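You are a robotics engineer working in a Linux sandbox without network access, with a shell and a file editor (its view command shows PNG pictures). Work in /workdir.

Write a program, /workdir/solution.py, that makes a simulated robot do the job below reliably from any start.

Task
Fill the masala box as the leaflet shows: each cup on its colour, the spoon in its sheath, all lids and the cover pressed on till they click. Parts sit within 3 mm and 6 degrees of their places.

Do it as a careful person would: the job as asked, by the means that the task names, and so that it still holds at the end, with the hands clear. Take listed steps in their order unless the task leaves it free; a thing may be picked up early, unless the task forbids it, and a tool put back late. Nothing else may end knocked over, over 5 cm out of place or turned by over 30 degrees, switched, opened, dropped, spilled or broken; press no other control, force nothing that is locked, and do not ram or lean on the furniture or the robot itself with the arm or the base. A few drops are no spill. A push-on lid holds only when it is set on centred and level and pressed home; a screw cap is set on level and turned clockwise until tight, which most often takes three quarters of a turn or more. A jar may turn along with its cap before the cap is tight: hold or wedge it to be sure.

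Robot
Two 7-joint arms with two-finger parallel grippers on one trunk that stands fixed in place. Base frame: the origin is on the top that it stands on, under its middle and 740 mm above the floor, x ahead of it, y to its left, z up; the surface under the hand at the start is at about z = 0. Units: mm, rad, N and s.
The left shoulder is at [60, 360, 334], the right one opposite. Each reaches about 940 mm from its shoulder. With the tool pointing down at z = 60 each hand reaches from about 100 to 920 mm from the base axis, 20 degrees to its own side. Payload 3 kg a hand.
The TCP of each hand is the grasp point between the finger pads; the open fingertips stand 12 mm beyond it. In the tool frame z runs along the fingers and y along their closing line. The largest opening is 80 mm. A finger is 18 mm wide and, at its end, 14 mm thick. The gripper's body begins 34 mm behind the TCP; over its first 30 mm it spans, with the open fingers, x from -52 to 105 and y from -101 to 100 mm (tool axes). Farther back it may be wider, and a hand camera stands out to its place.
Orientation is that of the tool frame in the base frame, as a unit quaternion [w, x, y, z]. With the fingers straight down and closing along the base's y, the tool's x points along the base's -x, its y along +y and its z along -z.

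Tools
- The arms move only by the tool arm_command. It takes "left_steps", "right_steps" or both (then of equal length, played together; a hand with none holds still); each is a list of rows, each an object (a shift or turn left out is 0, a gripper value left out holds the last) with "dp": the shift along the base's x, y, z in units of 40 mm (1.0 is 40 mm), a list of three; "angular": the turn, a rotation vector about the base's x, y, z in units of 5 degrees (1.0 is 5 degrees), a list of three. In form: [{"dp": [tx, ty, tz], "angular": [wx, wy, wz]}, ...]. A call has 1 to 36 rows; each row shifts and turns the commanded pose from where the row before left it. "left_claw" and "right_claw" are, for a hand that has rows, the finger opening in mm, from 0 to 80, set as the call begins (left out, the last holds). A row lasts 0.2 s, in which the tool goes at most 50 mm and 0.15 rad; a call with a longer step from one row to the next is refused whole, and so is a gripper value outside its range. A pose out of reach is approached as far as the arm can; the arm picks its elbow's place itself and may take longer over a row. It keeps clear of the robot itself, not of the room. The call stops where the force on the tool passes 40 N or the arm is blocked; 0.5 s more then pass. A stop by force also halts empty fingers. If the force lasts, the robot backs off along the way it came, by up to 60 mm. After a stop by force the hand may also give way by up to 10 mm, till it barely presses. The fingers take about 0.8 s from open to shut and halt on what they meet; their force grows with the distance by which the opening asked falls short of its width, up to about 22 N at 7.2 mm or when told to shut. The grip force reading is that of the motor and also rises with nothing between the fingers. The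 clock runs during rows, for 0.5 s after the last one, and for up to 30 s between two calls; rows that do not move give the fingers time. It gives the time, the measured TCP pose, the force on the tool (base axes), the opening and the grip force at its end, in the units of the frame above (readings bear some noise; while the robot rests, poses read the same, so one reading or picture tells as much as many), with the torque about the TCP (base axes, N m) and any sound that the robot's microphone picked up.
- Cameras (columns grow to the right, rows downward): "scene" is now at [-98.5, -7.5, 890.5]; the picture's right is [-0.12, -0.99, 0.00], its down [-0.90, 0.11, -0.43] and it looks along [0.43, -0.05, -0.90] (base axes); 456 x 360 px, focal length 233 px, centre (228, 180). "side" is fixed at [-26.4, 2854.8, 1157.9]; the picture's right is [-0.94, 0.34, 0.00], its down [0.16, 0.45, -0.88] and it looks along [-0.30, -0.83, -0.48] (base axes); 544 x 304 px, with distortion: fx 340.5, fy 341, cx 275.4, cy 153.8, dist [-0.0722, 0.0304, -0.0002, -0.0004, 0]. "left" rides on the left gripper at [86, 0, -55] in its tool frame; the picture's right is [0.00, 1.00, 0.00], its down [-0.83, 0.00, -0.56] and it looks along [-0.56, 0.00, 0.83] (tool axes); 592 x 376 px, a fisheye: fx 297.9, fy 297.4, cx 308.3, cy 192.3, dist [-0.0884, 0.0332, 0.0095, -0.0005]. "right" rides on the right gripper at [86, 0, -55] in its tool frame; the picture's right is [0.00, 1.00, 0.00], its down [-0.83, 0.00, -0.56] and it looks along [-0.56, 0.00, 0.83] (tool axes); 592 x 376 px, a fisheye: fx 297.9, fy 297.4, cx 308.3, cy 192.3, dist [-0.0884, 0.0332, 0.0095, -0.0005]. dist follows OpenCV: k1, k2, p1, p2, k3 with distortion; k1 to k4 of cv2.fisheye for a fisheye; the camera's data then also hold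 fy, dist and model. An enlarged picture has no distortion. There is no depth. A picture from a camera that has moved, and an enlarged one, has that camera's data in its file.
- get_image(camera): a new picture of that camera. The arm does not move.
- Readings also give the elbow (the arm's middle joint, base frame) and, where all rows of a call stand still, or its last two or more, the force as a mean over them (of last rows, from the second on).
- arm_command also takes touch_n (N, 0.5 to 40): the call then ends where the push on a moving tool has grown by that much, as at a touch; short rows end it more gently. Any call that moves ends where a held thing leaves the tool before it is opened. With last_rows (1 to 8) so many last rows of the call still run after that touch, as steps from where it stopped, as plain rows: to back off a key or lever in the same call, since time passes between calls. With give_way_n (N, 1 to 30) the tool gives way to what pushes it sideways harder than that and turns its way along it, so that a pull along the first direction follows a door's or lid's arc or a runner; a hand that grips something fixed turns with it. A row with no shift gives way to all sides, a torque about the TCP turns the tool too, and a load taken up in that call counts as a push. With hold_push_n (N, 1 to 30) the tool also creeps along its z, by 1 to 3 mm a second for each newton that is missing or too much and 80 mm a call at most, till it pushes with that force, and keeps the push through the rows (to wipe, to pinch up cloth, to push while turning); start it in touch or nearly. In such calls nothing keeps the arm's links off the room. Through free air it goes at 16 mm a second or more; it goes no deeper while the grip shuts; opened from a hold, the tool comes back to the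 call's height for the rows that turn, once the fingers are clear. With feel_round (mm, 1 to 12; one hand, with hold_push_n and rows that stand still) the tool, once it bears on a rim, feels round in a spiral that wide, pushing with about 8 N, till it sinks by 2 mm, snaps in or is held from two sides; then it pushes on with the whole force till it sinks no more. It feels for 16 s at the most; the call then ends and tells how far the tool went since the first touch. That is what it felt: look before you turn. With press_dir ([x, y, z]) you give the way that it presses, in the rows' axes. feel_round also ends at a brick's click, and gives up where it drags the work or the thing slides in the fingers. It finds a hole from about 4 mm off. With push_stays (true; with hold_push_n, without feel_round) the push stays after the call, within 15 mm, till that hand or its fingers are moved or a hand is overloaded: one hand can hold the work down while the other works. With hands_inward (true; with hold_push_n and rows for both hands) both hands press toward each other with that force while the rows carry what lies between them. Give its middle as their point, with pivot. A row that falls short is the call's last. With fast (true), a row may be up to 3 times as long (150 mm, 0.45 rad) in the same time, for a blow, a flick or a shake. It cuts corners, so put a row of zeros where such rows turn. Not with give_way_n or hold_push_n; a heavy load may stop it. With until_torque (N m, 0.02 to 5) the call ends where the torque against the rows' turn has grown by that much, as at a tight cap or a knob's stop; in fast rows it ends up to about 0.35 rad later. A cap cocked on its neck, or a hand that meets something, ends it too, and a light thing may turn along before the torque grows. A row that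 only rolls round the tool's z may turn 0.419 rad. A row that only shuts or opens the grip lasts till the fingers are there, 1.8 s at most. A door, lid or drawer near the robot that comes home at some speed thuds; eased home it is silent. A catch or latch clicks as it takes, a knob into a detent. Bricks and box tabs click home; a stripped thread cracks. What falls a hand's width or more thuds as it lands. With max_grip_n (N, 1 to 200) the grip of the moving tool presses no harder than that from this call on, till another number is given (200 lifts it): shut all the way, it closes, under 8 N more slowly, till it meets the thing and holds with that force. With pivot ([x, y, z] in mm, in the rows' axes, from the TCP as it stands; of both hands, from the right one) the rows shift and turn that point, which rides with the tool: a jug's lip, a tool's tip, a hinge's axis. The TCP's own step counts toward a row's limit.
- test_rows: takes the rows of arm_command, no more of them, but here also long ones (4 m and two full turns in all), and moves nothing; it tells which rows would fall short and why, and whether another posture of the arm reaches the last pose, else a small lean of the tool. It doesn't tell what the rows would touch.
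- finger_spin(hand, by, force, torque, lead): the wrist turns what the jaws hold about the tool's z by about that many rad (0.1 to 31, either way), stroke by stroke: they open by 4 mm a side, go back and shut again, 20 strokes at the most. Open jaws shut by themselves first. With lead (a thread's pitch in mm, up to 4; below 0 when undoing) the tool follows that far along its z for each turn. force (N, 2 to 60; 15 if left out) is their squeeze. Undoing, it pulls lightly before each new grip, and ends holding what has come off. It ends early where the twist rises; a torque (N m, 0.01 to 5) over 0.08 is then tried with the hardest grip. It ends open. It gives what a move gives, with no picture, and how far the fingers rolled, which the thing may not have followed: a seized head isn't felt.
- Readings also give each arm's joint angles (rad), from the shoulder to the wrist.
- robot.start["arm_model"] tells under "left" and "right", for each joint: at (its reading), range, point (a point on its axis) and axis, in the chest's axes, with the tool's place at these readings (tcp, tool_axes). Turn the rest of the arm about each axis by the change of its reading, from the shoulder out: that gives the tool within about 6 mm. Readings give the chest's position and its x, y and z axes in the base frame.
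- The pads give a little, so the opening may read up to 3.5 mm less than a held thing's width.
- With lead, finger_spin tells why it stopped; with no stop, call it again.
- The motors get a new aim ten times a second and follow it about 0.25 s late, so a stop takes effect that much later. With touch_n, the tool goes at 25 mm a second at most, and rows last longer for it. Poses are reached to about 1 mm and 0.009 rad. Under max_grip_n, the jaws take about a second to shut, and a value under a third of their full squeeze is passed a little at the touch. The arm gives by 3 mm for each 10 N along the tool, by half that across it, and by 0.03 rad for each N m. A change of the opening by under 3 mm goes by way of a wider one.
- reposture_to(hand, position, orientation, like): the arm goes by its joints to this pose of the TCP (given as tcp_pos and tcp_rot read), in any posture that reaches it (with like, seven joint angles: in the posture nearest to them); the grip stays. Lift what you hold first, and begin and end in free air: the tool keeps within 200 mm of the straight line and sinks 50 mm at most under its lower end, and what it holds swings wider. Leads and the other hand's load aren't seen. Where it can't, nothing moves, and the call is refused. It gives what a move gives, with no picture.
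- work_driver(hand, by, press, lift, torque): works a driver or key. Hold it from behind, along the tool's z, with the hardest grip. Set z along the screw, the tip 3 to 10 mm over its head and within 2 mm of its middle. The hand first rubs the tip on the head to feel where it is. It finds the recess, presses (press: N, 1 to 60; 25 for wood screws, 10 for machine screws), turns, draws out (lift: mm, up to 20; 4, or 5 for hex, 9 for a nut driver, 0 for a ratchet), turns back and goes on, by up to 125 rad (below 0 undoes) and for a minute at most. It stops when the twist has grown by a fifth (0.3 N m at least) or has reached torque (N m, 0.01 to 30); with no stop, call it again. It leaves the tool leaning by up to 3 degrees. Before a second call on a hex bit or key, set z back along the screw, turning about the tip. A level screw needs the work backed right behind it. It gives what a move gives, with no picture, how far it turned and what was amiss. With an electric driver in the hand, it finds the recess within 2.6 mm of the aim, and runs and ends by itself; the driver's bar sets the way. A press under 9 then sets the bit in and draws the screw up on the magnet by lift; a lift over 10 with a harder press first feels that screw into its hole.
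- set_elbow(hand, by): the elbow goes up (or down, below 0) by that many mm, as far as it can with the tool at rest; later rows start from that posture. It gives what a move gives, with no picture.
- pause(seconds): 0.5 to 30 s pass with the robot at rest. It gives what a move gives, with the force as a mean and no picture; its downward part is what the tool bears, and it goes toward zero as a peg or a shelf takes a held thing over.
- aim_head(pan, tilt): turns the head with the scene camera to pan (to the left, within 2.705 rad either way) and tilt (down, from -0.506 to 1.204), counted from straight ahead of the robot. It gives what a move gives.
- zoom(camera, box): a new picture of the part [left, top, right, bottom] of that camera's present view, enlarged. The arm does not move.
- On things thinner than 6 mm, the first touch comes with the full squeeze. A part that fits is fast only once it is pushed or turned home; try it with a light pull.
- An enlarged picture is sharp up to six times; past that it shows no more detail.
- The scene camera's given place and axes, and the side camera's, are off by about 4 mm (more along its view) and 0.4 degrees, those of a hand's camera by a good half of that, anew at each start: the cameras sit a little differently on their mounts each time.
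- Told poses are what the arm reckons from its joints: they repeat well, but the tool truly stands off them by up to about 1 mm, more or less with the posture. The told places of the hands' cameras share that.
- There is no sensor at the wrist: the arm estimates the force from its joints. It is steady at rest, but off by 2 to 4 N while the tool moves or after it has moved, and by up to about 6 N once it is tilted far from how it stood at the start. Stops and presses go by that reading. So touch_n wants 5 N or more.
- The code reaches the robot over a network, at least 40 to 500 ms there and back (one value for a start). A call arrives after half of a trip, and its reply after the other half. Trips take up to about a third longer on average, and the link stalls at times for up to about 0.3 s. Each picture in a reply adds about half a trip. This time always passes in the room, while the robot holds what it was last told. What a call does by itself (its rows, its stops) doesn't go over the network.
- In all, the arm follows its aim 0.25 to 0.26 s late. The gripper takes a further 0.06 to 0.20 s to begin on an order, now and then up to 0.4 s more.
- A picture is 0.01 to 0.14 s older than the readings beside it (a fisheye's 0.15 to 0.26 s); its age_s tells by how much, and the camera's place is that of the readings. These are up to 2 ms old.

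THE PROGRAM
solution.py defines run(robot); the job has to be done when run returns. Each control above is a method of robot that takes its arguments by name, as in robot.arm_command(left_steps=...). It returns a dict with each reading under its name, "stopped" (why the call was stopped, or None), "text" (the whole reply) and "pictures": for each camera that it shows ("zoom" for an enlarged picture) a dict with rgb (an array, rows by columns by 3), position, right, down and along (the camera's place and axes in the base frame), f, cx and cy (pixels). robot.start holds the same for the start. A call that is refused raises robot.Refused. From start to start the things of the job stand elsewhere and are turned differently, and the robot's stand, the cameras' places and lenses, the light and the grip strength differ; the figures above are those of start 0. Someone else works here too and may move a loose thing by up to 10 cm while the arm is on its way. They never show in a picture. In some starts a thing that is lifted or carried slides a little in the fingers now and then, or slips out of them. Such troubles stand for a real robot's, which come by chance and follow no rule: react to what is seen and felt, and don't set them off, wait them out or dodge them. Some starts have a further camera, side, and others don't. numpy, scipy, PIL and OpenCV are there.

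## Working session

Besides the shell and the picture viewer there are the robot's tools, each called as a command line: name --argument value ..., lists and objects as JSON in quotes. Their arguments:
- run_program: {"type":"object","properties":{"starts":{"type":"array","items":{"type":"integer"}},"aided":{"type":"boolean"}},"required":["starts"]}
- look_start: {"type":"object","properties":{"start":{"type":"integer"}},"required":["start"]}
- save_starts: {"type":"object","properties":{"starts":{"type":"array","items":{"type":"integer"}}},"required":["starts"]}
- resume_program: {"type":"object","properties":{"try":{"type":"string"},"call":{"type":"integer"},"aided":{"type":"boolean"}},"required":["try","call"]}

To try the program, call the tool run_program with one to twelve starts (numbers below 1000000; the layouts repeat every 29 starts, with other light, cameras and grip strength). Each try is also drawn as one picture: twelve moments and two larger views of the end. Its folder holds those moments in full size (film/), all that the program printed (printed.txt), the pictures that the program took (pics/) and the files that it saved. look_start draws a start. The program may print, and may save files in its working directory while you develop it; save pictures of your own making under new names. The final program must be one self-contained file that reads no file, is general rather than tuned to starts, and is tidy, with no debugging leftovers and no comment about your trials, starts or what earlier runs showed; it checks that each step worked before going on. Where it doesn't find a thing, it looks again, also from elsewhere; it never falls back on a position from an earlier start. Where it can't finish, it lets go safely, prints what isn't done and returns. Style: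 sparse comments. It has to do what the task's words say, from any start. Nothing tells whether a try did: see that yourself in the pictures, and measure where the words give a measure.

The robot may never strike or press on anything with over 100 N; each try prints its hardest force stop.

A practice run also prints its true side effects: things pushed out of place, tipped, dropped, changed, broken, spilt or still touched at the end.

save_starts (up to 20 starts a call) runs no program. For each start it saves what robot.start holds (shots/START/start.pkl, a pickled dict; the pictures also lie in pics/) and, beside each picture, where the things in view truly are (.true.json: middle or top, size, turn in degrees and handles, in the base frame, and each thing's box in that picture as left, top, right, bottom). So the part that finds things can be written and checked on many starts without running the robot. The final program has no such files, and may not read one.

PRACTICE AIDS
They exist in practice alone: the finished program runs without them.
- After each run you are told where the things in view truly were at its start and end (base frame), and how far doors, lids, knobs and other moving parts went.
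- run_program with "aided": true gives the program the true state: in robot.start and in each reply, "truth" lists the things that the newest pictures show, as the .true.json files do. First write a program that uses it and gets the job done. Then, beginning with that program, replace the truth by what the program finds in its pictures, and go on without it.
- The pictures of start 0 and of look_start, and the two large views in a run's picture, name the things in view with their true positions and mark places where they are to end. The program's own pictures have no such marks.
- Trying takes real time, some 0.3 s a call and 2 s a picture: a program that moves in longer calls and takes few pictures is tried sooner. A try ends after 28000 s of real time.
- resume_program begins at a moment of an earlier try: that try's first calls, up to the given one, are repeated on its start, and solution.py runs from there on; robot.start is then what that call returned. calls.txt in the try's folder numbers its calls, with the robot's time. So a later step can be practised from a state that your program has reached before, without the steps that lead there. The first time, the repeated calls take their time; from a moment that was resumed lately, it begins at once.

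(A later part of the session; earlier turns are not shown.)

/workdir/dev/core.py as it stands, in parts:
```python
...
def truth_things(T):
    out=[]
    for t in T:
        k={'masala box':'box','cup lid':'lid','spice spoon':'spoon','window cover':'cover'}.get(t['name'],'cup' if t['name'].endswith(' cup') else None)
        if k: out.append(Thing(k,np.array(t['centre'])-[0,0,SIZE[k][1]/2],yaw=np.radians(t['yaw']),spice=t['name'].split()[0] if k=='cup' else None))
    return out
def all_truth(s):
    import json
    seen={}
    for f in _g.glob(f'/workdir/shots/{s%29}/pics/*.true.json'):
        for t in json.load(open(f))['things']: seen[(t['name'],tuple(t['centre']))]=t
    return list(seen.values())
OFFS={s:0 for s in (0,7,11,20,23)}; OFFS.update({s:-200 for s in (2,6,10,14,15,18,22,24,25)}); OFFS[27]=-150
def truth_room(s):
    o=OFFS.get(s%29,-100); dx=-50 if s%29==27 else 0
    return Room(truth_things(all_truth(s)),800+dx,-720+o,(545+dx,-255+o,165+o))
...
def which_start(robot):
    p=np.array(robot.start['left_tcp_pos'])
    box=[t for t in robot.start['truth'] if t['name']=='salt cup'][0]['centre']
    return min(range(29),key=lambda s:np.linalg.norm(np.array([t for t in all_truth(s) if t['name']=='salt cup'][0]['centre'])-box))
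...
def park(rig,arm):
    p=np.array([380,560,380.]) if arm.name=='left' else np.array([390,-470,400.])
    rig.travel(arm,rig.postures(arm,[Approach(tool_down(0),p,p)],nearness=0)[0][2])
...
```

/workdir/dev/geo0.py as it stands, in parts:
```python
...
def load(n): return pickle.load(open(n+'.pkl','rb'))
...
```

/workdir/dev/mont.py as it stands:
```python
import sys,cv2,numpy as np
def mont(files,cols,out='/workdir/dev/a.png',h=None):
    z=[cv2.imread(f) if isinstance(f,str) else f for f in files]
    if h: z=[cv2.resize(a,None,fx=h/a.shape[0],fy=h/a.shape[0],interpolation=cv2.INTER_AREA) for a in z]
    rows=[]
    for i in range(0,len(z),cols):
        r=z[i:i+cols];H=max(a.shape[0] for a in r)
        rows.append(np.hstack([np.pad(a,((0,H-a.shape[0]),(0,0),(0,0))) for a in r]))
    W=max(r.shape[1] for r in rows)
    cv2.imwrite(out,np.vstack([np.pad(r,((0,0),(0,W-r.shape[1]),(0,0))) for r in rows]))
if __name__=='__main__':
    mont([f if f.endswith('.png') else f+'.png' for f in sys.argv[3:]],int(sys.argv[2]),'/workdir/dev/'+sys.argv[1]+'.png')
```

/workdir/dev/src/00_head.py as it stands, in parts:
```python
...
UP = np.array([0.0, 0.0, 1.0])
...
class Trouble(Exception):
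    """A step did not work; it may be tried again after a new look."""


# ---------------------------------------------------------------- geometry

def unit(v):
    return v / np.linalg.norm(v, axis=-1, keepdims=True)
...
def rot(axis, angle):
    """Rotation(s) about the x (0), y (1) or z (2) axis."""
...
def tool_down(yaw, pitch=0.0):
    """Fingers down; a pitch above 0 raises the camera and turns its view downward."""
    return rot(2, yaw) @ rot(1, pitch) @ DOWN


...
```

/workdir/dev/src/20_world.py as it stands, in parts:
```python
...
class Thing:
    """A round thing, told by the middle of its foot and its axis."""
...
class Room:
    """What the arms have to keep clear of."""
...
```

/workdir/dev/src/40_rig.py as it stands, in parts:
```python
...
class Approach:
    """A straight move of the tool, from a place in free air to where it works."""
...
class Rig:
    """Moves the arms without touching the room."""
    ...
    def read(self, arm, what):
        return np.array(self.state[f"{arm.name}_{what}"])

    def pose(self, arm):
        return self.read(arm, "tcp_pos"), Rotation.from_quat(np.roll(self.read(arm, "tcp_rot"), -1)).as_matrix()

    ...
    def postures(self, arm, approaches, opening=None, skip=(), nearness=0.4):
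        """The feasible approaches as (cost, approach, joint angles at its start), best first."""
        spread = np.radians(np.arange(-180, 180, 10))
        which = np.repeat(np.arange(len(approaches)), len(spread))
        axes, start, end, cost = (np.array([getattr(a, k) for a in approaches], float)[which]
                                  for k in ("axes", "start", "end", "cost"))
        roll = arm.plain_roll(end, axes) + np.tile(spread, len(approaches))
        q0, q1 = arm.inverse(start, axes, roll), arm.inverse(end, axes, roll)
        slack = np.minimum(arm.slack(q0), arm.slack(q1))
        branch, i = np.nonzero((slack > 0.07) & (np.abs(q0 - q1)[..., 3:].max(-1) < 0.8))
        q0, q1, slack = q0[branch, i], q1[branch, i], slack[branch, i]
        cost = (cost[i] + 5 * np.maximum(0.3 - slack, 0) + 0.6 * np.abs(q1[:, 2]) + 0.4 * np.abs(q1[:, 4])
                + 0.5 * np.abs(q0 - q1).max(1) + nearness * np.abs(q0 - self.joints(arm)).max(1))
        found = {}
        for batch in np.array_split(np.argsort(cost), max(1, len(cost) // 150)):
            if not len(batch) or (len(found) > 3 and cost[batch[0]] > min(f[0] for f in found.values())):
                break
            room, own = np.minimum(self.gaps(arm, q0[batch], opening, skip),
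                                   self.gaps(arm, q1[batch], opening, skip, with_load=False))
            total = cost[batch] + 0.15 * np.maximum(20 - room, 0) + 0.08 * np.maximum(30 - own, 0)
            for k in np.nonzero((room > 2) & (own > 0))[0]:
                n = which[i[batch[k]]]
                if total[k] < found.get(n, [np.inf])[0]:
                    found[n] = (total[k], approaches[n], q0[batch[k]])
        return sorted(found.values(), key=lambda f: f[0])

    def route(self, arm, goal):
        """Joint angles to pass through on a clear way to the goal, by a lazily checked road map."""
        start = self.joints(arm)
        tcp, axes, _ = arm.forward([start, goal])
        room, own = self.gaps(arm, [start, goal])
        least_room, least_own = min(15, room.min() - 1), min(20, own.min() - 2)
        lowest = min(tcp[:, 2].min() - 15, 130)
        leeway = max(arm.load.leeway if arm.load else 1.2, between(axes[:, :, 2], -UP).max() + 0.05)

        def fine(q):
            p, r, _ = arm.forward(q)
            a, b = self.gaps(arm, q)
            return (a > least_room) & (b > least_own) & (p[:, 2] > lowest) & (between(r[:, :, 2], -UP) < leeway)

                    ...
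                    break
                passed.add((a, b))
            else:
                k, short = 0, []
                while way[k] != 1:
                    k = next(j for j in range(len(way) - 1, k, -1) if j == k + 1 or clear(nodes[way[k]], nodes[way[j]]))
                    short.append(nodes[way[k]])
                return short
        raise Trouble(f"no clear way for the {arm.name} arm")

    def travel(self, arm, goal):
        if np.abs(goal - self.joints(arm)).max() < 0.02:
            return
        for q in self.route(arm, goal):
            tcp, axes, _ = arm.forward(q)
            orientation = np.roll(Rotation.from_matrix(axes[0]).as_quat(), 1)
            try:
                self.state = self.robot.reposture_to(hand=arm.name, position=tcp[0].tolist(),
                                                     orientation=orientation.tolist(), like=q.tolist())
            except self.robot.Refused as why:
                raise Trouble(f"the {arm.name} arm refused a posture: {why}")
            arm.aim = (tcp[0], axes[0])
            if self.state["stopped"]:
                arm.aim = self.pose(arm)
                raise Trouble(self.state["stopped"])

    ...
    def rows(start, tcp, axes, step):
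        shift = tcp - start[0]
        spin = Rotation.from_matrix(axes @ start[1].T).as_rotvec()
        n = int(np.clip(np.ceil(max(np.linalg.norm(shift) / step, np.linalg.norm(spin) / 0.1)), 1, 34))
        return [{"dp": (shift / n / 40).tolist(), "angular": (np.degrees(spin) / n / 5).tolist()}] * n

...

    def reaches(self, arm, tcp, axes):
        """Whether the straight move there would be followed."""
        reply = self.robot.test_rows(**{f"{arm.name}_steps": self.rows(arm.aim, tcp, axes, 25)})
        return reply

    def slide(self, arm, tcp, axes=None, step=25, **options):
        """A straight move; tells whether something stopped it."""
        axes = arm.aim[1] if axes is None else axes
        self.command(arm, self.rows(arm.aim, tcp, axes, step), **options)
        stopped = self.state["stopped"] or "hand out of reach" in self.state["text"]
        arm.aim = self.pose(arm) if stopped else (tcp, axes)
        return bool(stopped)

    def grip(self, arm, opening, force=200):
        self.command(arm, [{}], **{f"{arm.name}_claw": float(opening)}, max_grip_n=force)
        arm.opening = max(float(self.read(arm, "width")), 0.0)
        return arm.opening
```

```bash
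cd /workdir; python3 - <<'E'
p='dev/src/40_rig.py'; s=open(p).read()
s=s.replace('''            total = cost[batch] + 0.15 * np.maximum(20 - room, 0) + 0.08 * np.maximum(30 - own, 0)
            for k in np.nonzero((room > 2) & (own > 0))[0]:''','''            total = cost[batch] + 0.15 * np.maximum(20 - room, 0) + 0.15 * np.maximum(42 - own, 0)
            for k in np.nonzero((room > 2) & (own > 27))[0]:''')
s=s.replace("min(15, room.min() - 1), min(20, own.min() - 2)","min(15, room.min() - 1), min(38, own.min() - 2)")
a=s.index('    def reaches'); b=s.index('    def slide')
s=s[:a]+'''    def reaches(self, arm, tcp, axes):
        reply = self.robot.test_rows(**{f"{arm.name}_steps": self.rows(arm.aim, tcp, axes, 25)})
        return "every row is in reach" in reply["text"]

    def go(self, arm, approaches, opening=None, skip=()):
        """Goes to the start of the best approach that the arm can follow."""
        why = f"the {arm.name} arm cannot get there"
        for _, approach, q in self.postures(arm, approaches, opening, skip)[:6]:
            try:
                self.travel(arm, q)
            except NoWay as trouble:
                why = trouble
                print("NOWAY", why, q)
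                continue
            if approach.end is approach.start or self.reaches(arm, approach.end, approach.axes):
                return approach
            print("NOREACH", approach.end, q)
        raise NoWay(why)

'''+s[b:]
s=s.replace('raise Trouble(f"no clear way','raise NoWay(f"no clear way').replace('raise Trouble(f"the {arm.name} arm refused','raise NoWay(f"the {arm.name} arm refused')
open(p,'w').write(s)
p='dev/src/00_head.py'; s=open(p).read()
s=s.replace('''after a new look."""
''','''after a new look."""


class NoWay(Trouble):
    """An arm cannot get to where it is wanted."""
''')
open(p,'w').write(s)
E
cat > solution.py <<'E'
exec(open('/workdir/dev/core.py').read())
CAM=np.array([86,0,-55.])
def outlooks(point,dist,pitches=(24,12),sight=24):
    s=np.array([-np.sin(np.radians(sight)),0,np.cos(np.radians(sight))]); out=[]
    for k,p in enumerate(pitches):
        for yaw in np.radians(np.arange(-180,180,20)):
            axes=tool_down(yaw,np.radians(p)); t=point-axes@(dist*s+CAM)
            out.append(Approach(axes,t,t,0.5*k))
    return out
def run(robot):
    s=which_start(robot); rig=Rig(robot,Room()); T0=time.time(); L,R=rig.arms; D=[]
    def rec(tag,arm,r,cam,**k): D.append(dict(tag=tag,arm=arm.name,pic=r['pictures'][cam],truth=r.get('truth'),pose=rig.pose(arm),opening=arm.opening,layout=s,**k))
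    def snap(tag,arm,**k): r=robot.get_image(camera=arm.name); rec(tag,arm,r,arm.name,**k); return r['pictures'][arm.name]
    def zoom(tag,arm,c,h,**k):
        c=np.clip(c,h,[592-h,376-h]); r=robot.zoom(camera=arm.name,box=[float(c[0]-h),float(c[1]-h),float(c[0]+h),float(c[1]+h)]); rec(tag,arm,r,'zoom',**k)
    def proj(p,X):
        X=X-p['position']; x,y,z=X@p['right'],X@p['down'],X@p['along']; r=np.hypot(x,y); t=np.arctan2(r,z); d=t*(1-.088*t*t)/r
        return np.array([p['f']*x*d+p['cx'],p['f']*y*d+p['cy']])
    TT=all_truth(s); TH=truth_things(TT); rnd=np.random.default_rng(s)
    tilted=[t for t in TH if any(u['tilt']>8 and np.allclose(u['centre'][:2],t.pos[:2]) for u in TT)]
    def close(arm,things):
        for t in things:
            try:
                if t.kind in('cup','lid','spoon'):
                    top=t.at({'cup':54,'lid':24,'spoon':50}[t.kind]); ap=[Approach(tool_down(y,np.radians(p)),top+90*UP,top+90*UP,k) for y in np.radians(np.arange(-180,180,20)) for k,p in enumerate((0,15,30))]
                    h=110
                else:
                    ap=[Approach(tool_down(y),t.pos+165*UP,t.pos+165*UP) for y in np.radians(np.arange(-180,180,20))]; h=188
                for a in ap: a.end=a.start
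                rig.go(arm,ap); p=snap('near',arm,thing=(t.kind,t.pos,t.spice)); zoom('zoom',arm,proj(p,t.at(20)),h,thing=(t.kind,t.pos,t.spice))
                if t.kind=='box':
                    p0,a0=arm.aim
                    for d in (-1.2,1.2):
                        rig.slide(arm,p0,rot(2,d)@a0); rig.slide(arm,p0,rot(2,d)@a0); zoom('roll',arm,proj(p,t.at(20)),h,thing=(t.kind,t.pos,t.spice))
            except Trouble as e: print('close',t.kind,t.pos,e)
    for arm,pts in ((R,[(500,-150),(250,-150),(250,-400),(250,-620),(500,-620),(500,-400)]),(L,[(500,350),(250,350),(250,100),(500,100)])):
        rig.room=Room()
        for x,y in pts:
            try: rig.go(arm,outlooks(np.array([x,y,0.]),350))
            except Trouble as e: print('survey',x,y,e); continue
            snap('survey',arm,aim=(x,y))
        rig.room=truth_room(s); rig.grip(arm,32)
        if arm is R: close(R,[t for t in TH if t.kind=='cover']+[t for t in tilted if t.pos[1]<-250][:1]); park(rig,R)
        else:
            pick=[t for t in tilted if t.pos[1]>-200 and t.kind=='cup'][:2]+[t for t in tilted if t.pos[1]>-200 and t.kind=='lid'][:1]
            rest=[t for t in TH if t not in tilted and t.pos[1]>-200]
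            cups=[t for t in rest if t.kind=='cup']; lids=[t for t in rest if t.kind=='lid']
            sp=Thing('spoon',np.array([252-50*(s==27),145+OFFS.get(s,-100),12.]))
            close(L,pick+[cups[rnd.integers(len(cups))]]+lids[:1]+[sp]+[t for t in TH if t.kind=='box'])
    pickle.dump(D,open('data.pkl','wb')); print(len(D),time.time()-T0)
E
```

```text
(no output)
```

run_program --starts '[116,117]' --aided true

```text
start 116: the program ran to its end; ended at 62 s after 47 calls; force stops 0; side effects: none; picture: runs/011_start116/film.png
truly, at the start (base frame, mm): masala box middle [401.0, -46.0, 33.0], turned -82.0 degrees; salt cup middle [408.0, 157.0, 31.0], turned 142.0 degrees; turmeric cup middle [322.0, 117.0, 31.0], turned -161.0 degrees; pepper cup middle [571.0, 282.0, 19.0], turned 77.0 degrees; chilli cup middle [408.0, 255.0, 31.0], turned -90.0 degrees; cardamom cup middle [431.0, 441.0, 19.0], turned -64.0 degrees; coriander cup middle [547.0, 368.0, 25.0], turned 149.0 degrees; fenugreek cup middle [322.0, 205.0, 31.0], turned 83.0 degrees; spice spoon middle [252.0, 145.0, 41.0], turned -90.0 degrees; cup lid middle [303.0, 391.0, 24.0], turned 31.0 degrees; cup lid middle [190.0, 155.0, 18.0], turned 155.0 degrees; cup lid middle [223.0, 56.0, 12.0], turned -163.0 degrees; cup lid middle [208.0, 300.0, 22.0], turned 88.0 degrees; cup lid middle [207.0, -427.0, 21.0], turned -1.0 degrees; cup lid middle [255.0, -530.0, 12.0], turned -88.0 degrees; cup lid middle [166.0, -251.0, 12.0], turned 110.0 degrees
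truly, at the end (base frame, mm): masala box middle [401.0, -46.0, 33.0], turned -82.0 degrees; salt cup middle [408.0, 157.0, 31.0], turned 142.0 degrees; turmeric cup middle [322.0, 117.0, 31.0], turned -161.0 degrees; pepper cup middle [571.0, 282.0, 19.0], turned 77.0 degrees; chilli cup middle [408.0, 255.0, 31.0], turned -90.0 degrees; cardamom cup middle [431.0, 441.0, 19.0], turned -64.0 degrees; coriander cup middle [547.0, 368.0, 25.0], turned 149.0 degrees; fenugreek cup middle [322.0, 205.0, 31.0], turned 83.0 degrees; spice spoon middle [252.0, 145.0, 41.0], turned -90.0 degrees; cup lid middle [303.0, 391.0, 24.0], turned 31.0 degrees; cup lid middle [190.0, 155.0, 18.0], turned 155.0 degrees; cup lid middle [223.0, 56.0, 12.0], turned -163.0 degrees; cup lid middle [208.0, 300.0, 22.0], turned 88.0 degrees; cup lid middle [207.0, -427.0, 21.0], turned -1.0 degrees; cup lid middle [255.0, -530.0, 12.0], turned -88.0 degrees; cup lid middle [166.0, -251.0, 12.0], turned 110.0 degrees
close lid [ 207. -427.    9.] the right arm cannot get there
24 94.93310260772705

start 117: the program ran to its end; ended at 47 s after 47 calls; force stops 0; side effects: none; picture: runs/011_start117/film.png
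truly, at the start (base frame, mm): masala box middle [399.0, -150.0, 33.0], turned -101.0 degrees; salt cup middle [578.0, 185.0, 19.0], turned 142.0 degrees; turmeric cup middle [186.0, -54.0, 19.0], turned -1.0 degrees; pepper cup middle [363.0, 130.0, 31.0], turned 171.0 degrees; chilli cup middle [195.0, 23.0, 25.0], turned 81.0 degrees; cardamom cup middle [480.0, 286.0, 31.0], turned 14.0 degrees; coriander cup middle [173.0, 248.0, 19.0], turned 31.0 degrees; fenugreek cup middle [336.0, 35.0, 31.0], turned 171.0 degrees; cup lid middle [466.0, 188.0, 24.0], turned -159.0 degrees; cup lid middle [369.0, 349.0, 12.0], turned 55.0 degrees; cup lid middle [332.0, 258.0, 24.0], turned -172.0 degrees; cup lid middle [218.0, 140.0, 24.0], turned -173.0 degrees; cup lid middle [221.0, -309.0, 20.0], turned -14.0 degrees; window cover middle [449.0, -546.0, 29.0], turned 54.0 degrees; masala leaflet middle [642.0, -145.0, 133.0], turned -90.0 degrees; cover board middle [372.0, -445.0, 6.0], turned -90.0 degrees
truly, at the end (base frame, mm): masala box middle [399.0, -150.0, 33.0], turned -101.0 degrees; salt cup middle [578.0, 185.0, 19.0], turned 142.0 degrees; turmeric cup middle [186.0, -54.0, 19.0], turned -1.0 degrees; pepper cup middle [363.0, 130.0, 31.0], turned 171.0 degrees; chilli cup middle [195.0, 23.0, 25.0], turned 81.0 degrees; cardamom cup middle [480.0, 286.0, 31.0], turned 14.0 degrees; coriander cup middle [173.0, 248.0, 19.0], turned 31.0 degrees; fenugreek cup middle [336.0, 35.0, 31.0], turned 171.0 degrees; spice spoon middle [252.0, 45.0, 41.0], turned -90.0 degrees; cup lid middle [466.0, 188.0, 24.0], turned -159.0 degrees; cup lid middle [369.0, 349.0, 12.0], turned 55.0 degrees; cup lid middle [332.0, 258.0, 24.0], turned -172.0 degrees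; cup lid middle [218.0, 140.0, 24.0], turned -173.0 degrees; cup lid middle [221.0, -309.0, 20.0], turned -14.0 degrees; cup lid middle [152.0, -497.0, 12.0], turned 14.0 degrees; cup lid middle [241.0, -538.0, 24.0], turned 149.0 degrees
close lid [ 221. -309.    8.] the right arm cannot get there
24 82.95923709869385
```

```bash
cd /workdir; cat > dev/show.py <<'E'
import sys,pickle; sys.path.insert(0,'/workdir/dev')
from mont import mont
D=pickle.load(open(sys.argv[1]+'/data.pkl','rb'))
mont([d['pic']['rgb'][...,::-1] for d in D if d['tag'] in sys.argv[2].split(',')],int(sys.argv[3]),'/workdir/dev/'+(sys.argv[4] if len(sys.argv)>4 else 'a')+'.png')
E
python3 dev/show.py runs/011_start116 survey 3; python3 dev/show.py runs/011_start117 zoom,roll 3 b
```

```text
(no output)
```

View /workdir/dev/a.png

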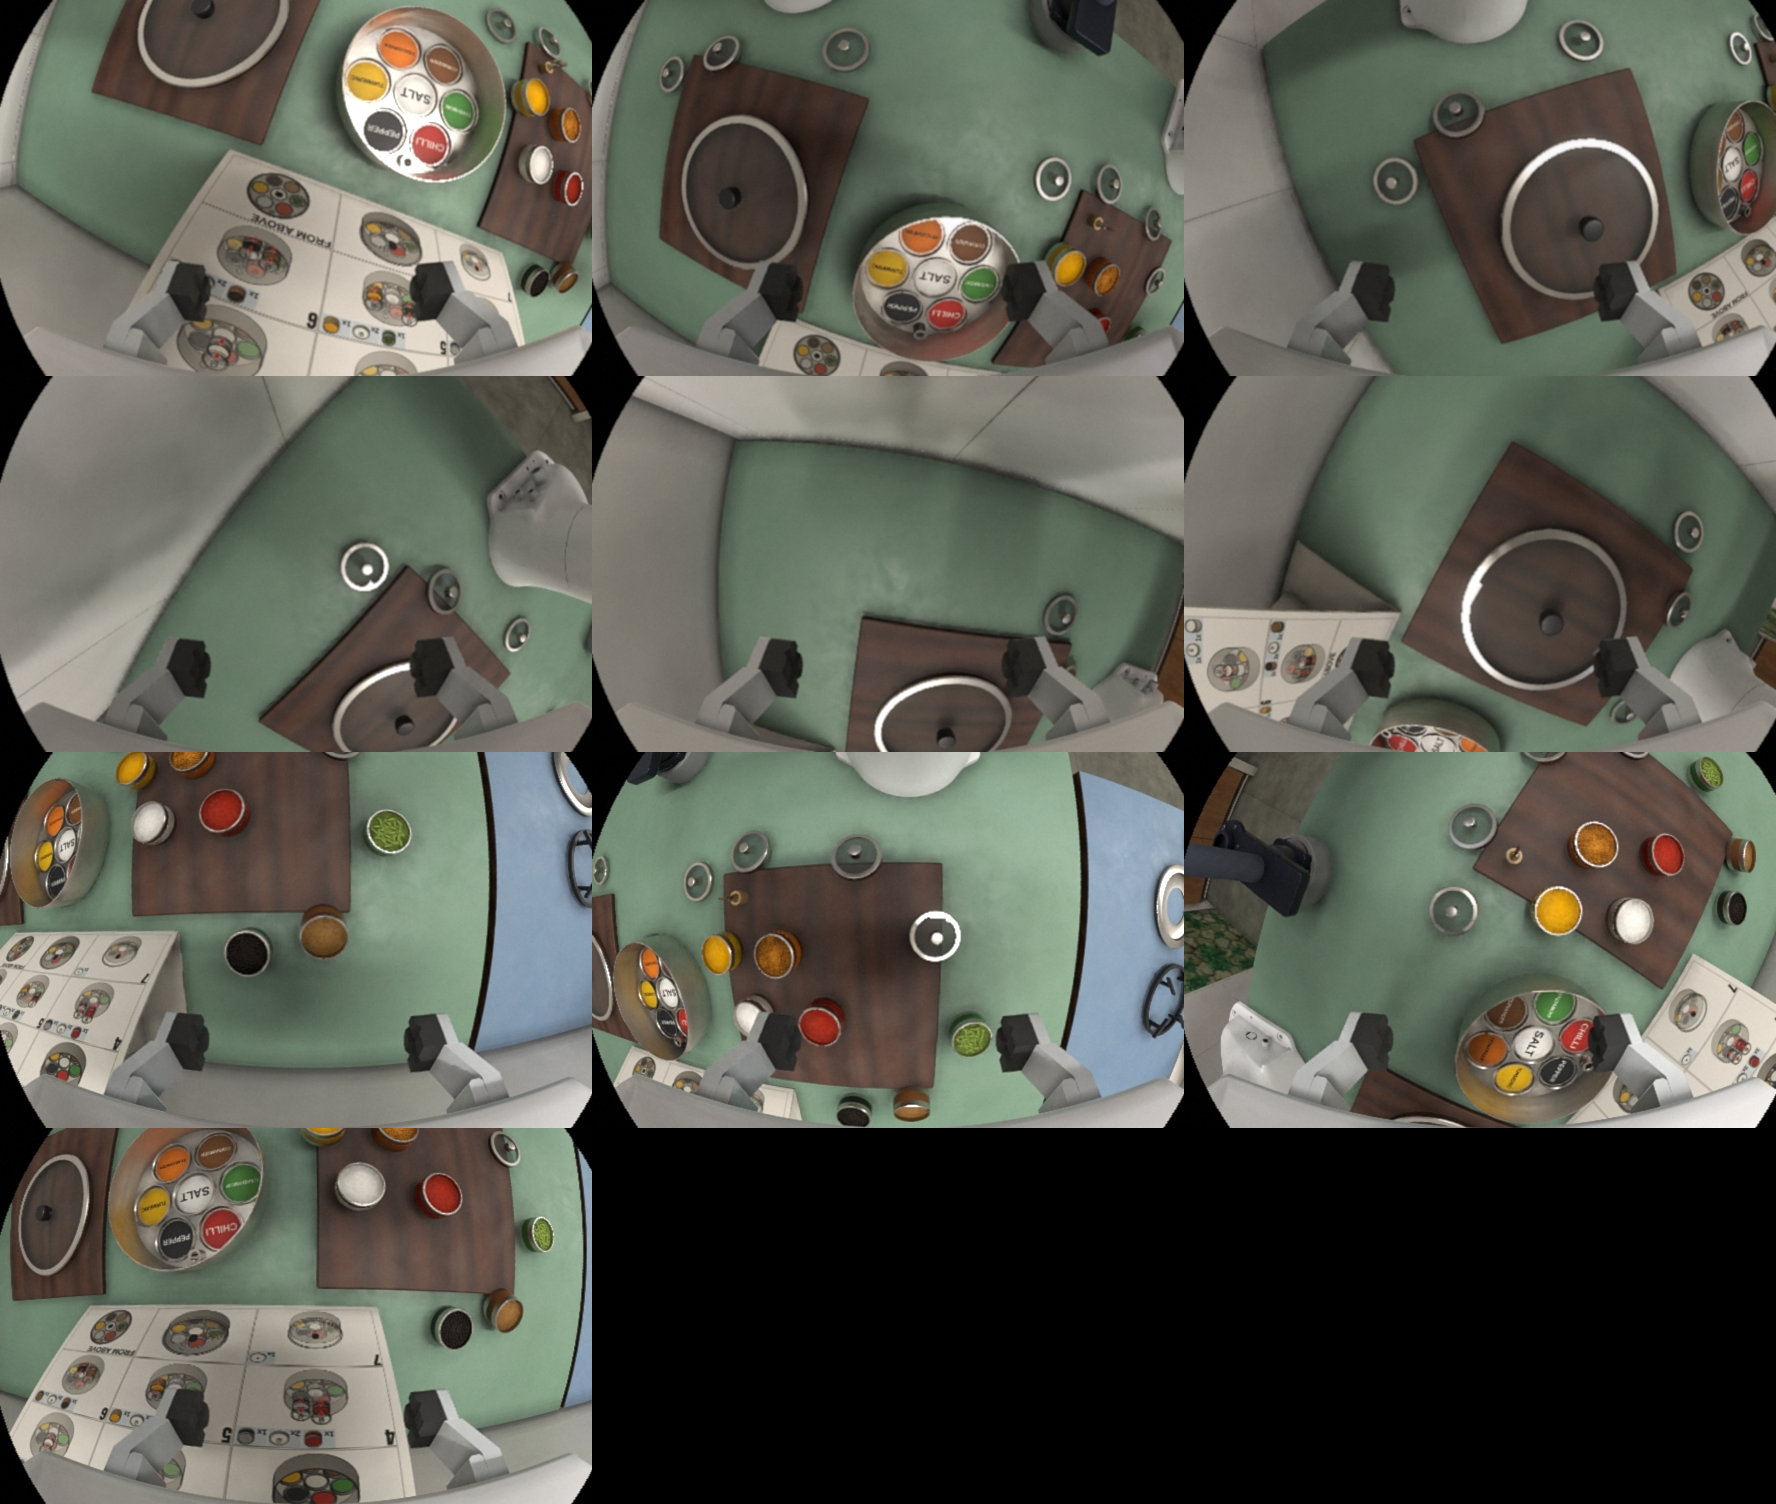

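View /workdir/dev/b.png

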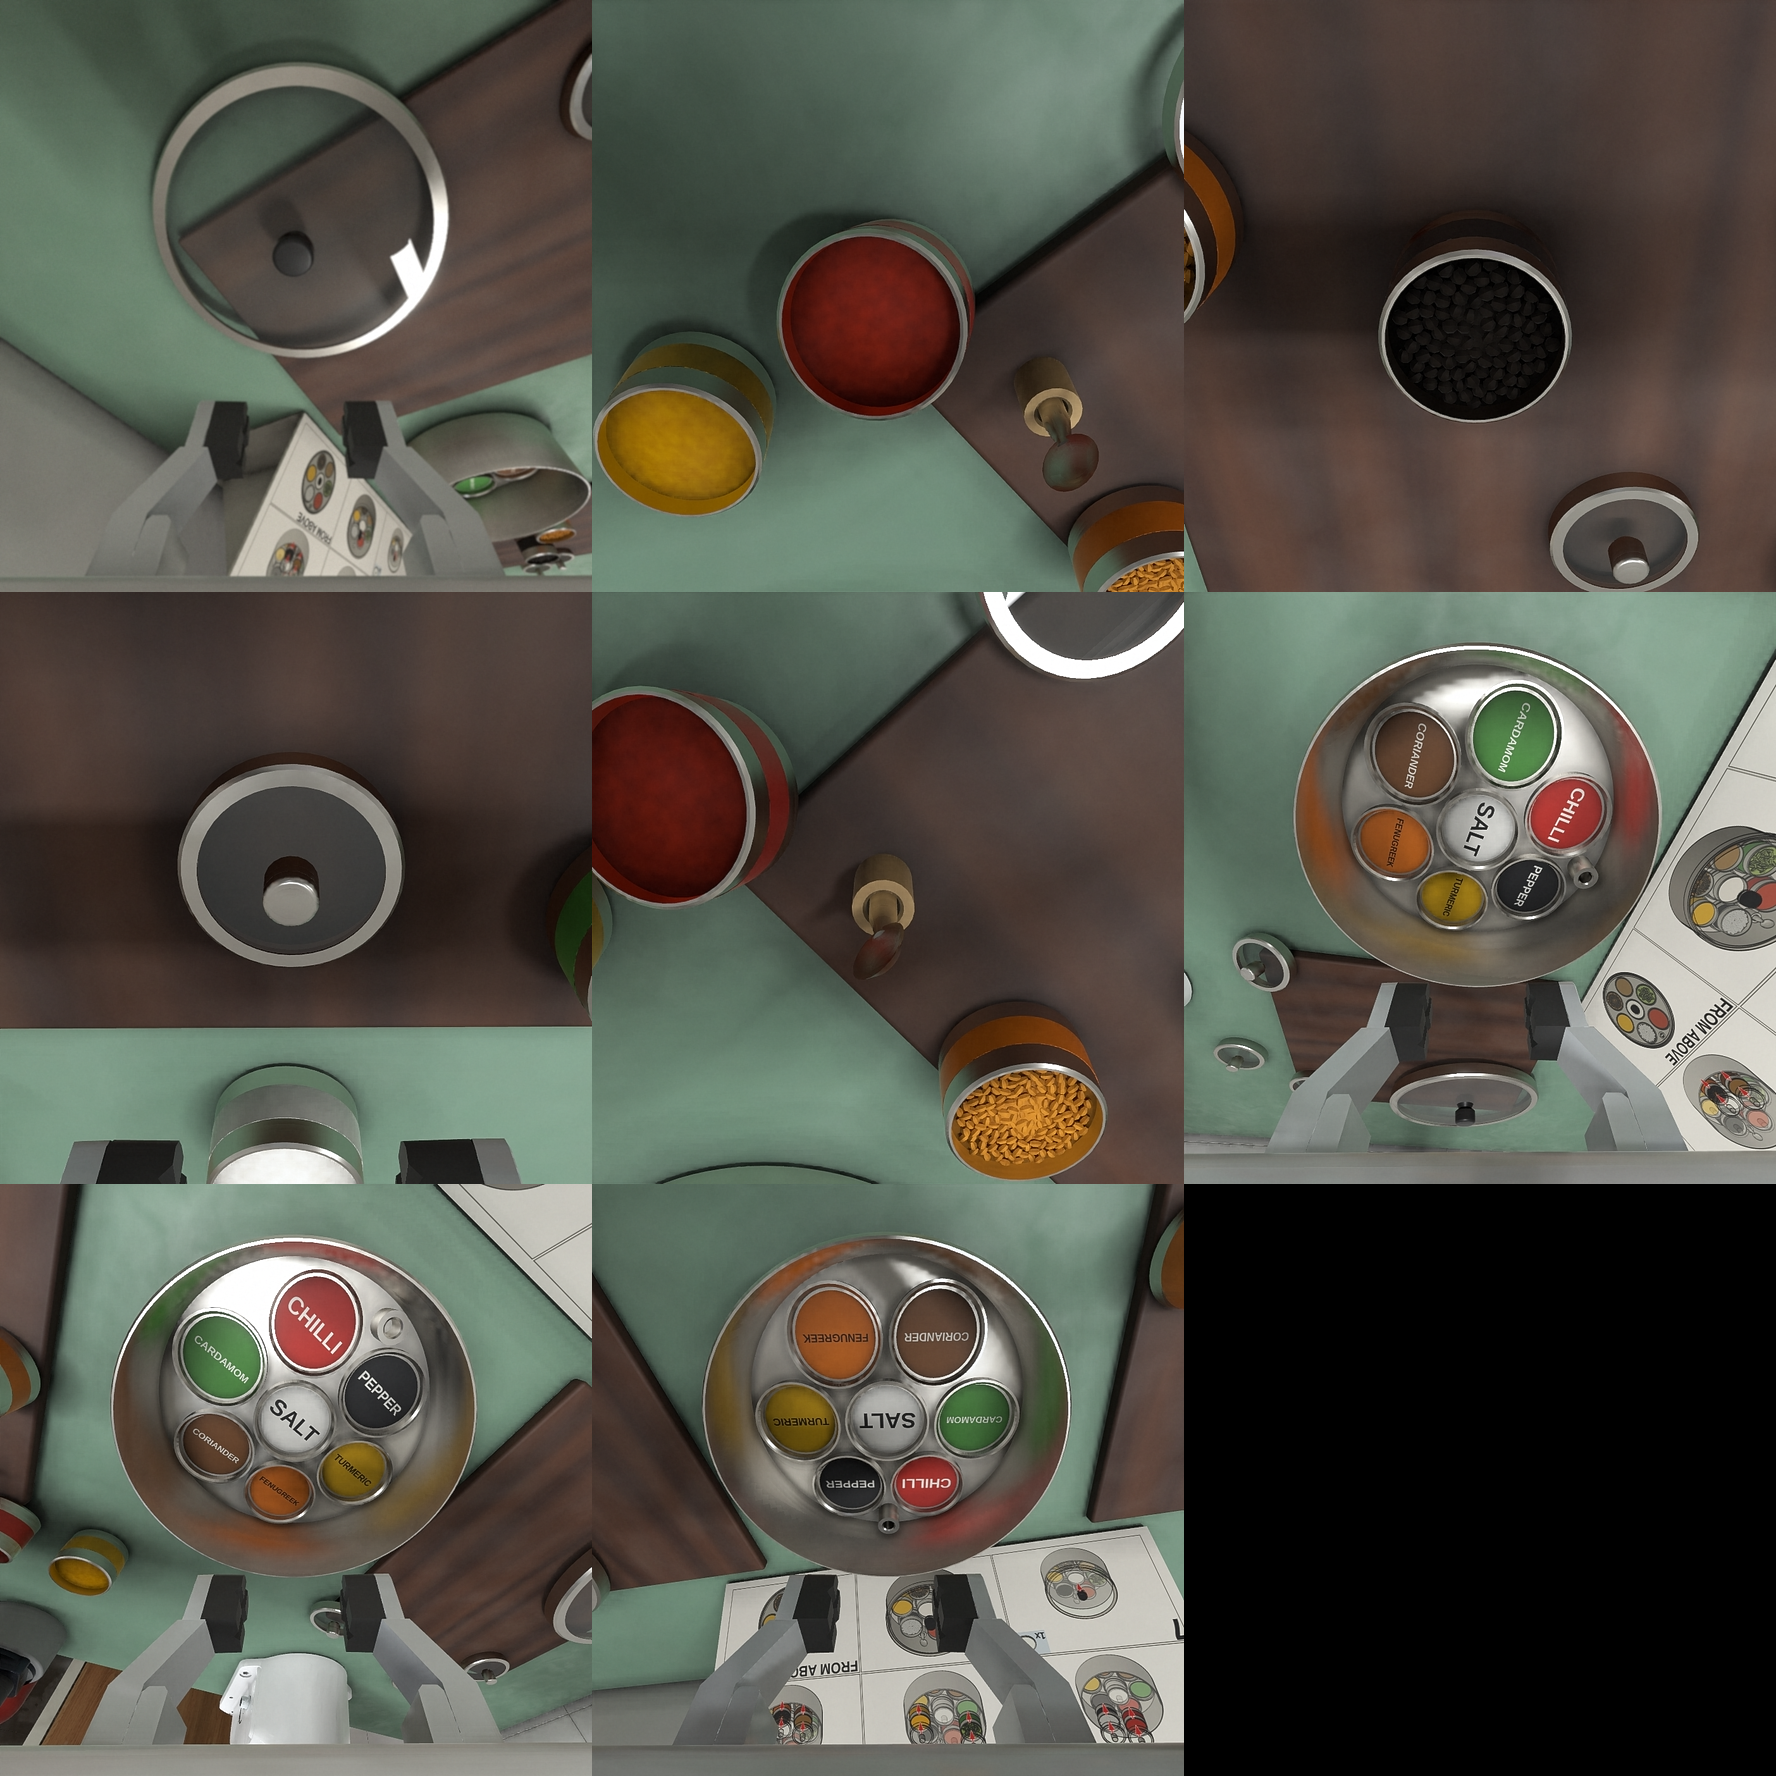

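```bash
cd /workdir; sed -i 's/enumerate((0,15,30))/enumerate((0,15,30,45,-25))/' solution.py; cp solution.py dev/collect.py; df -h /workdir | tail -1
```

```text
/dev/vda        252G  1.7G   80G   3% /
```

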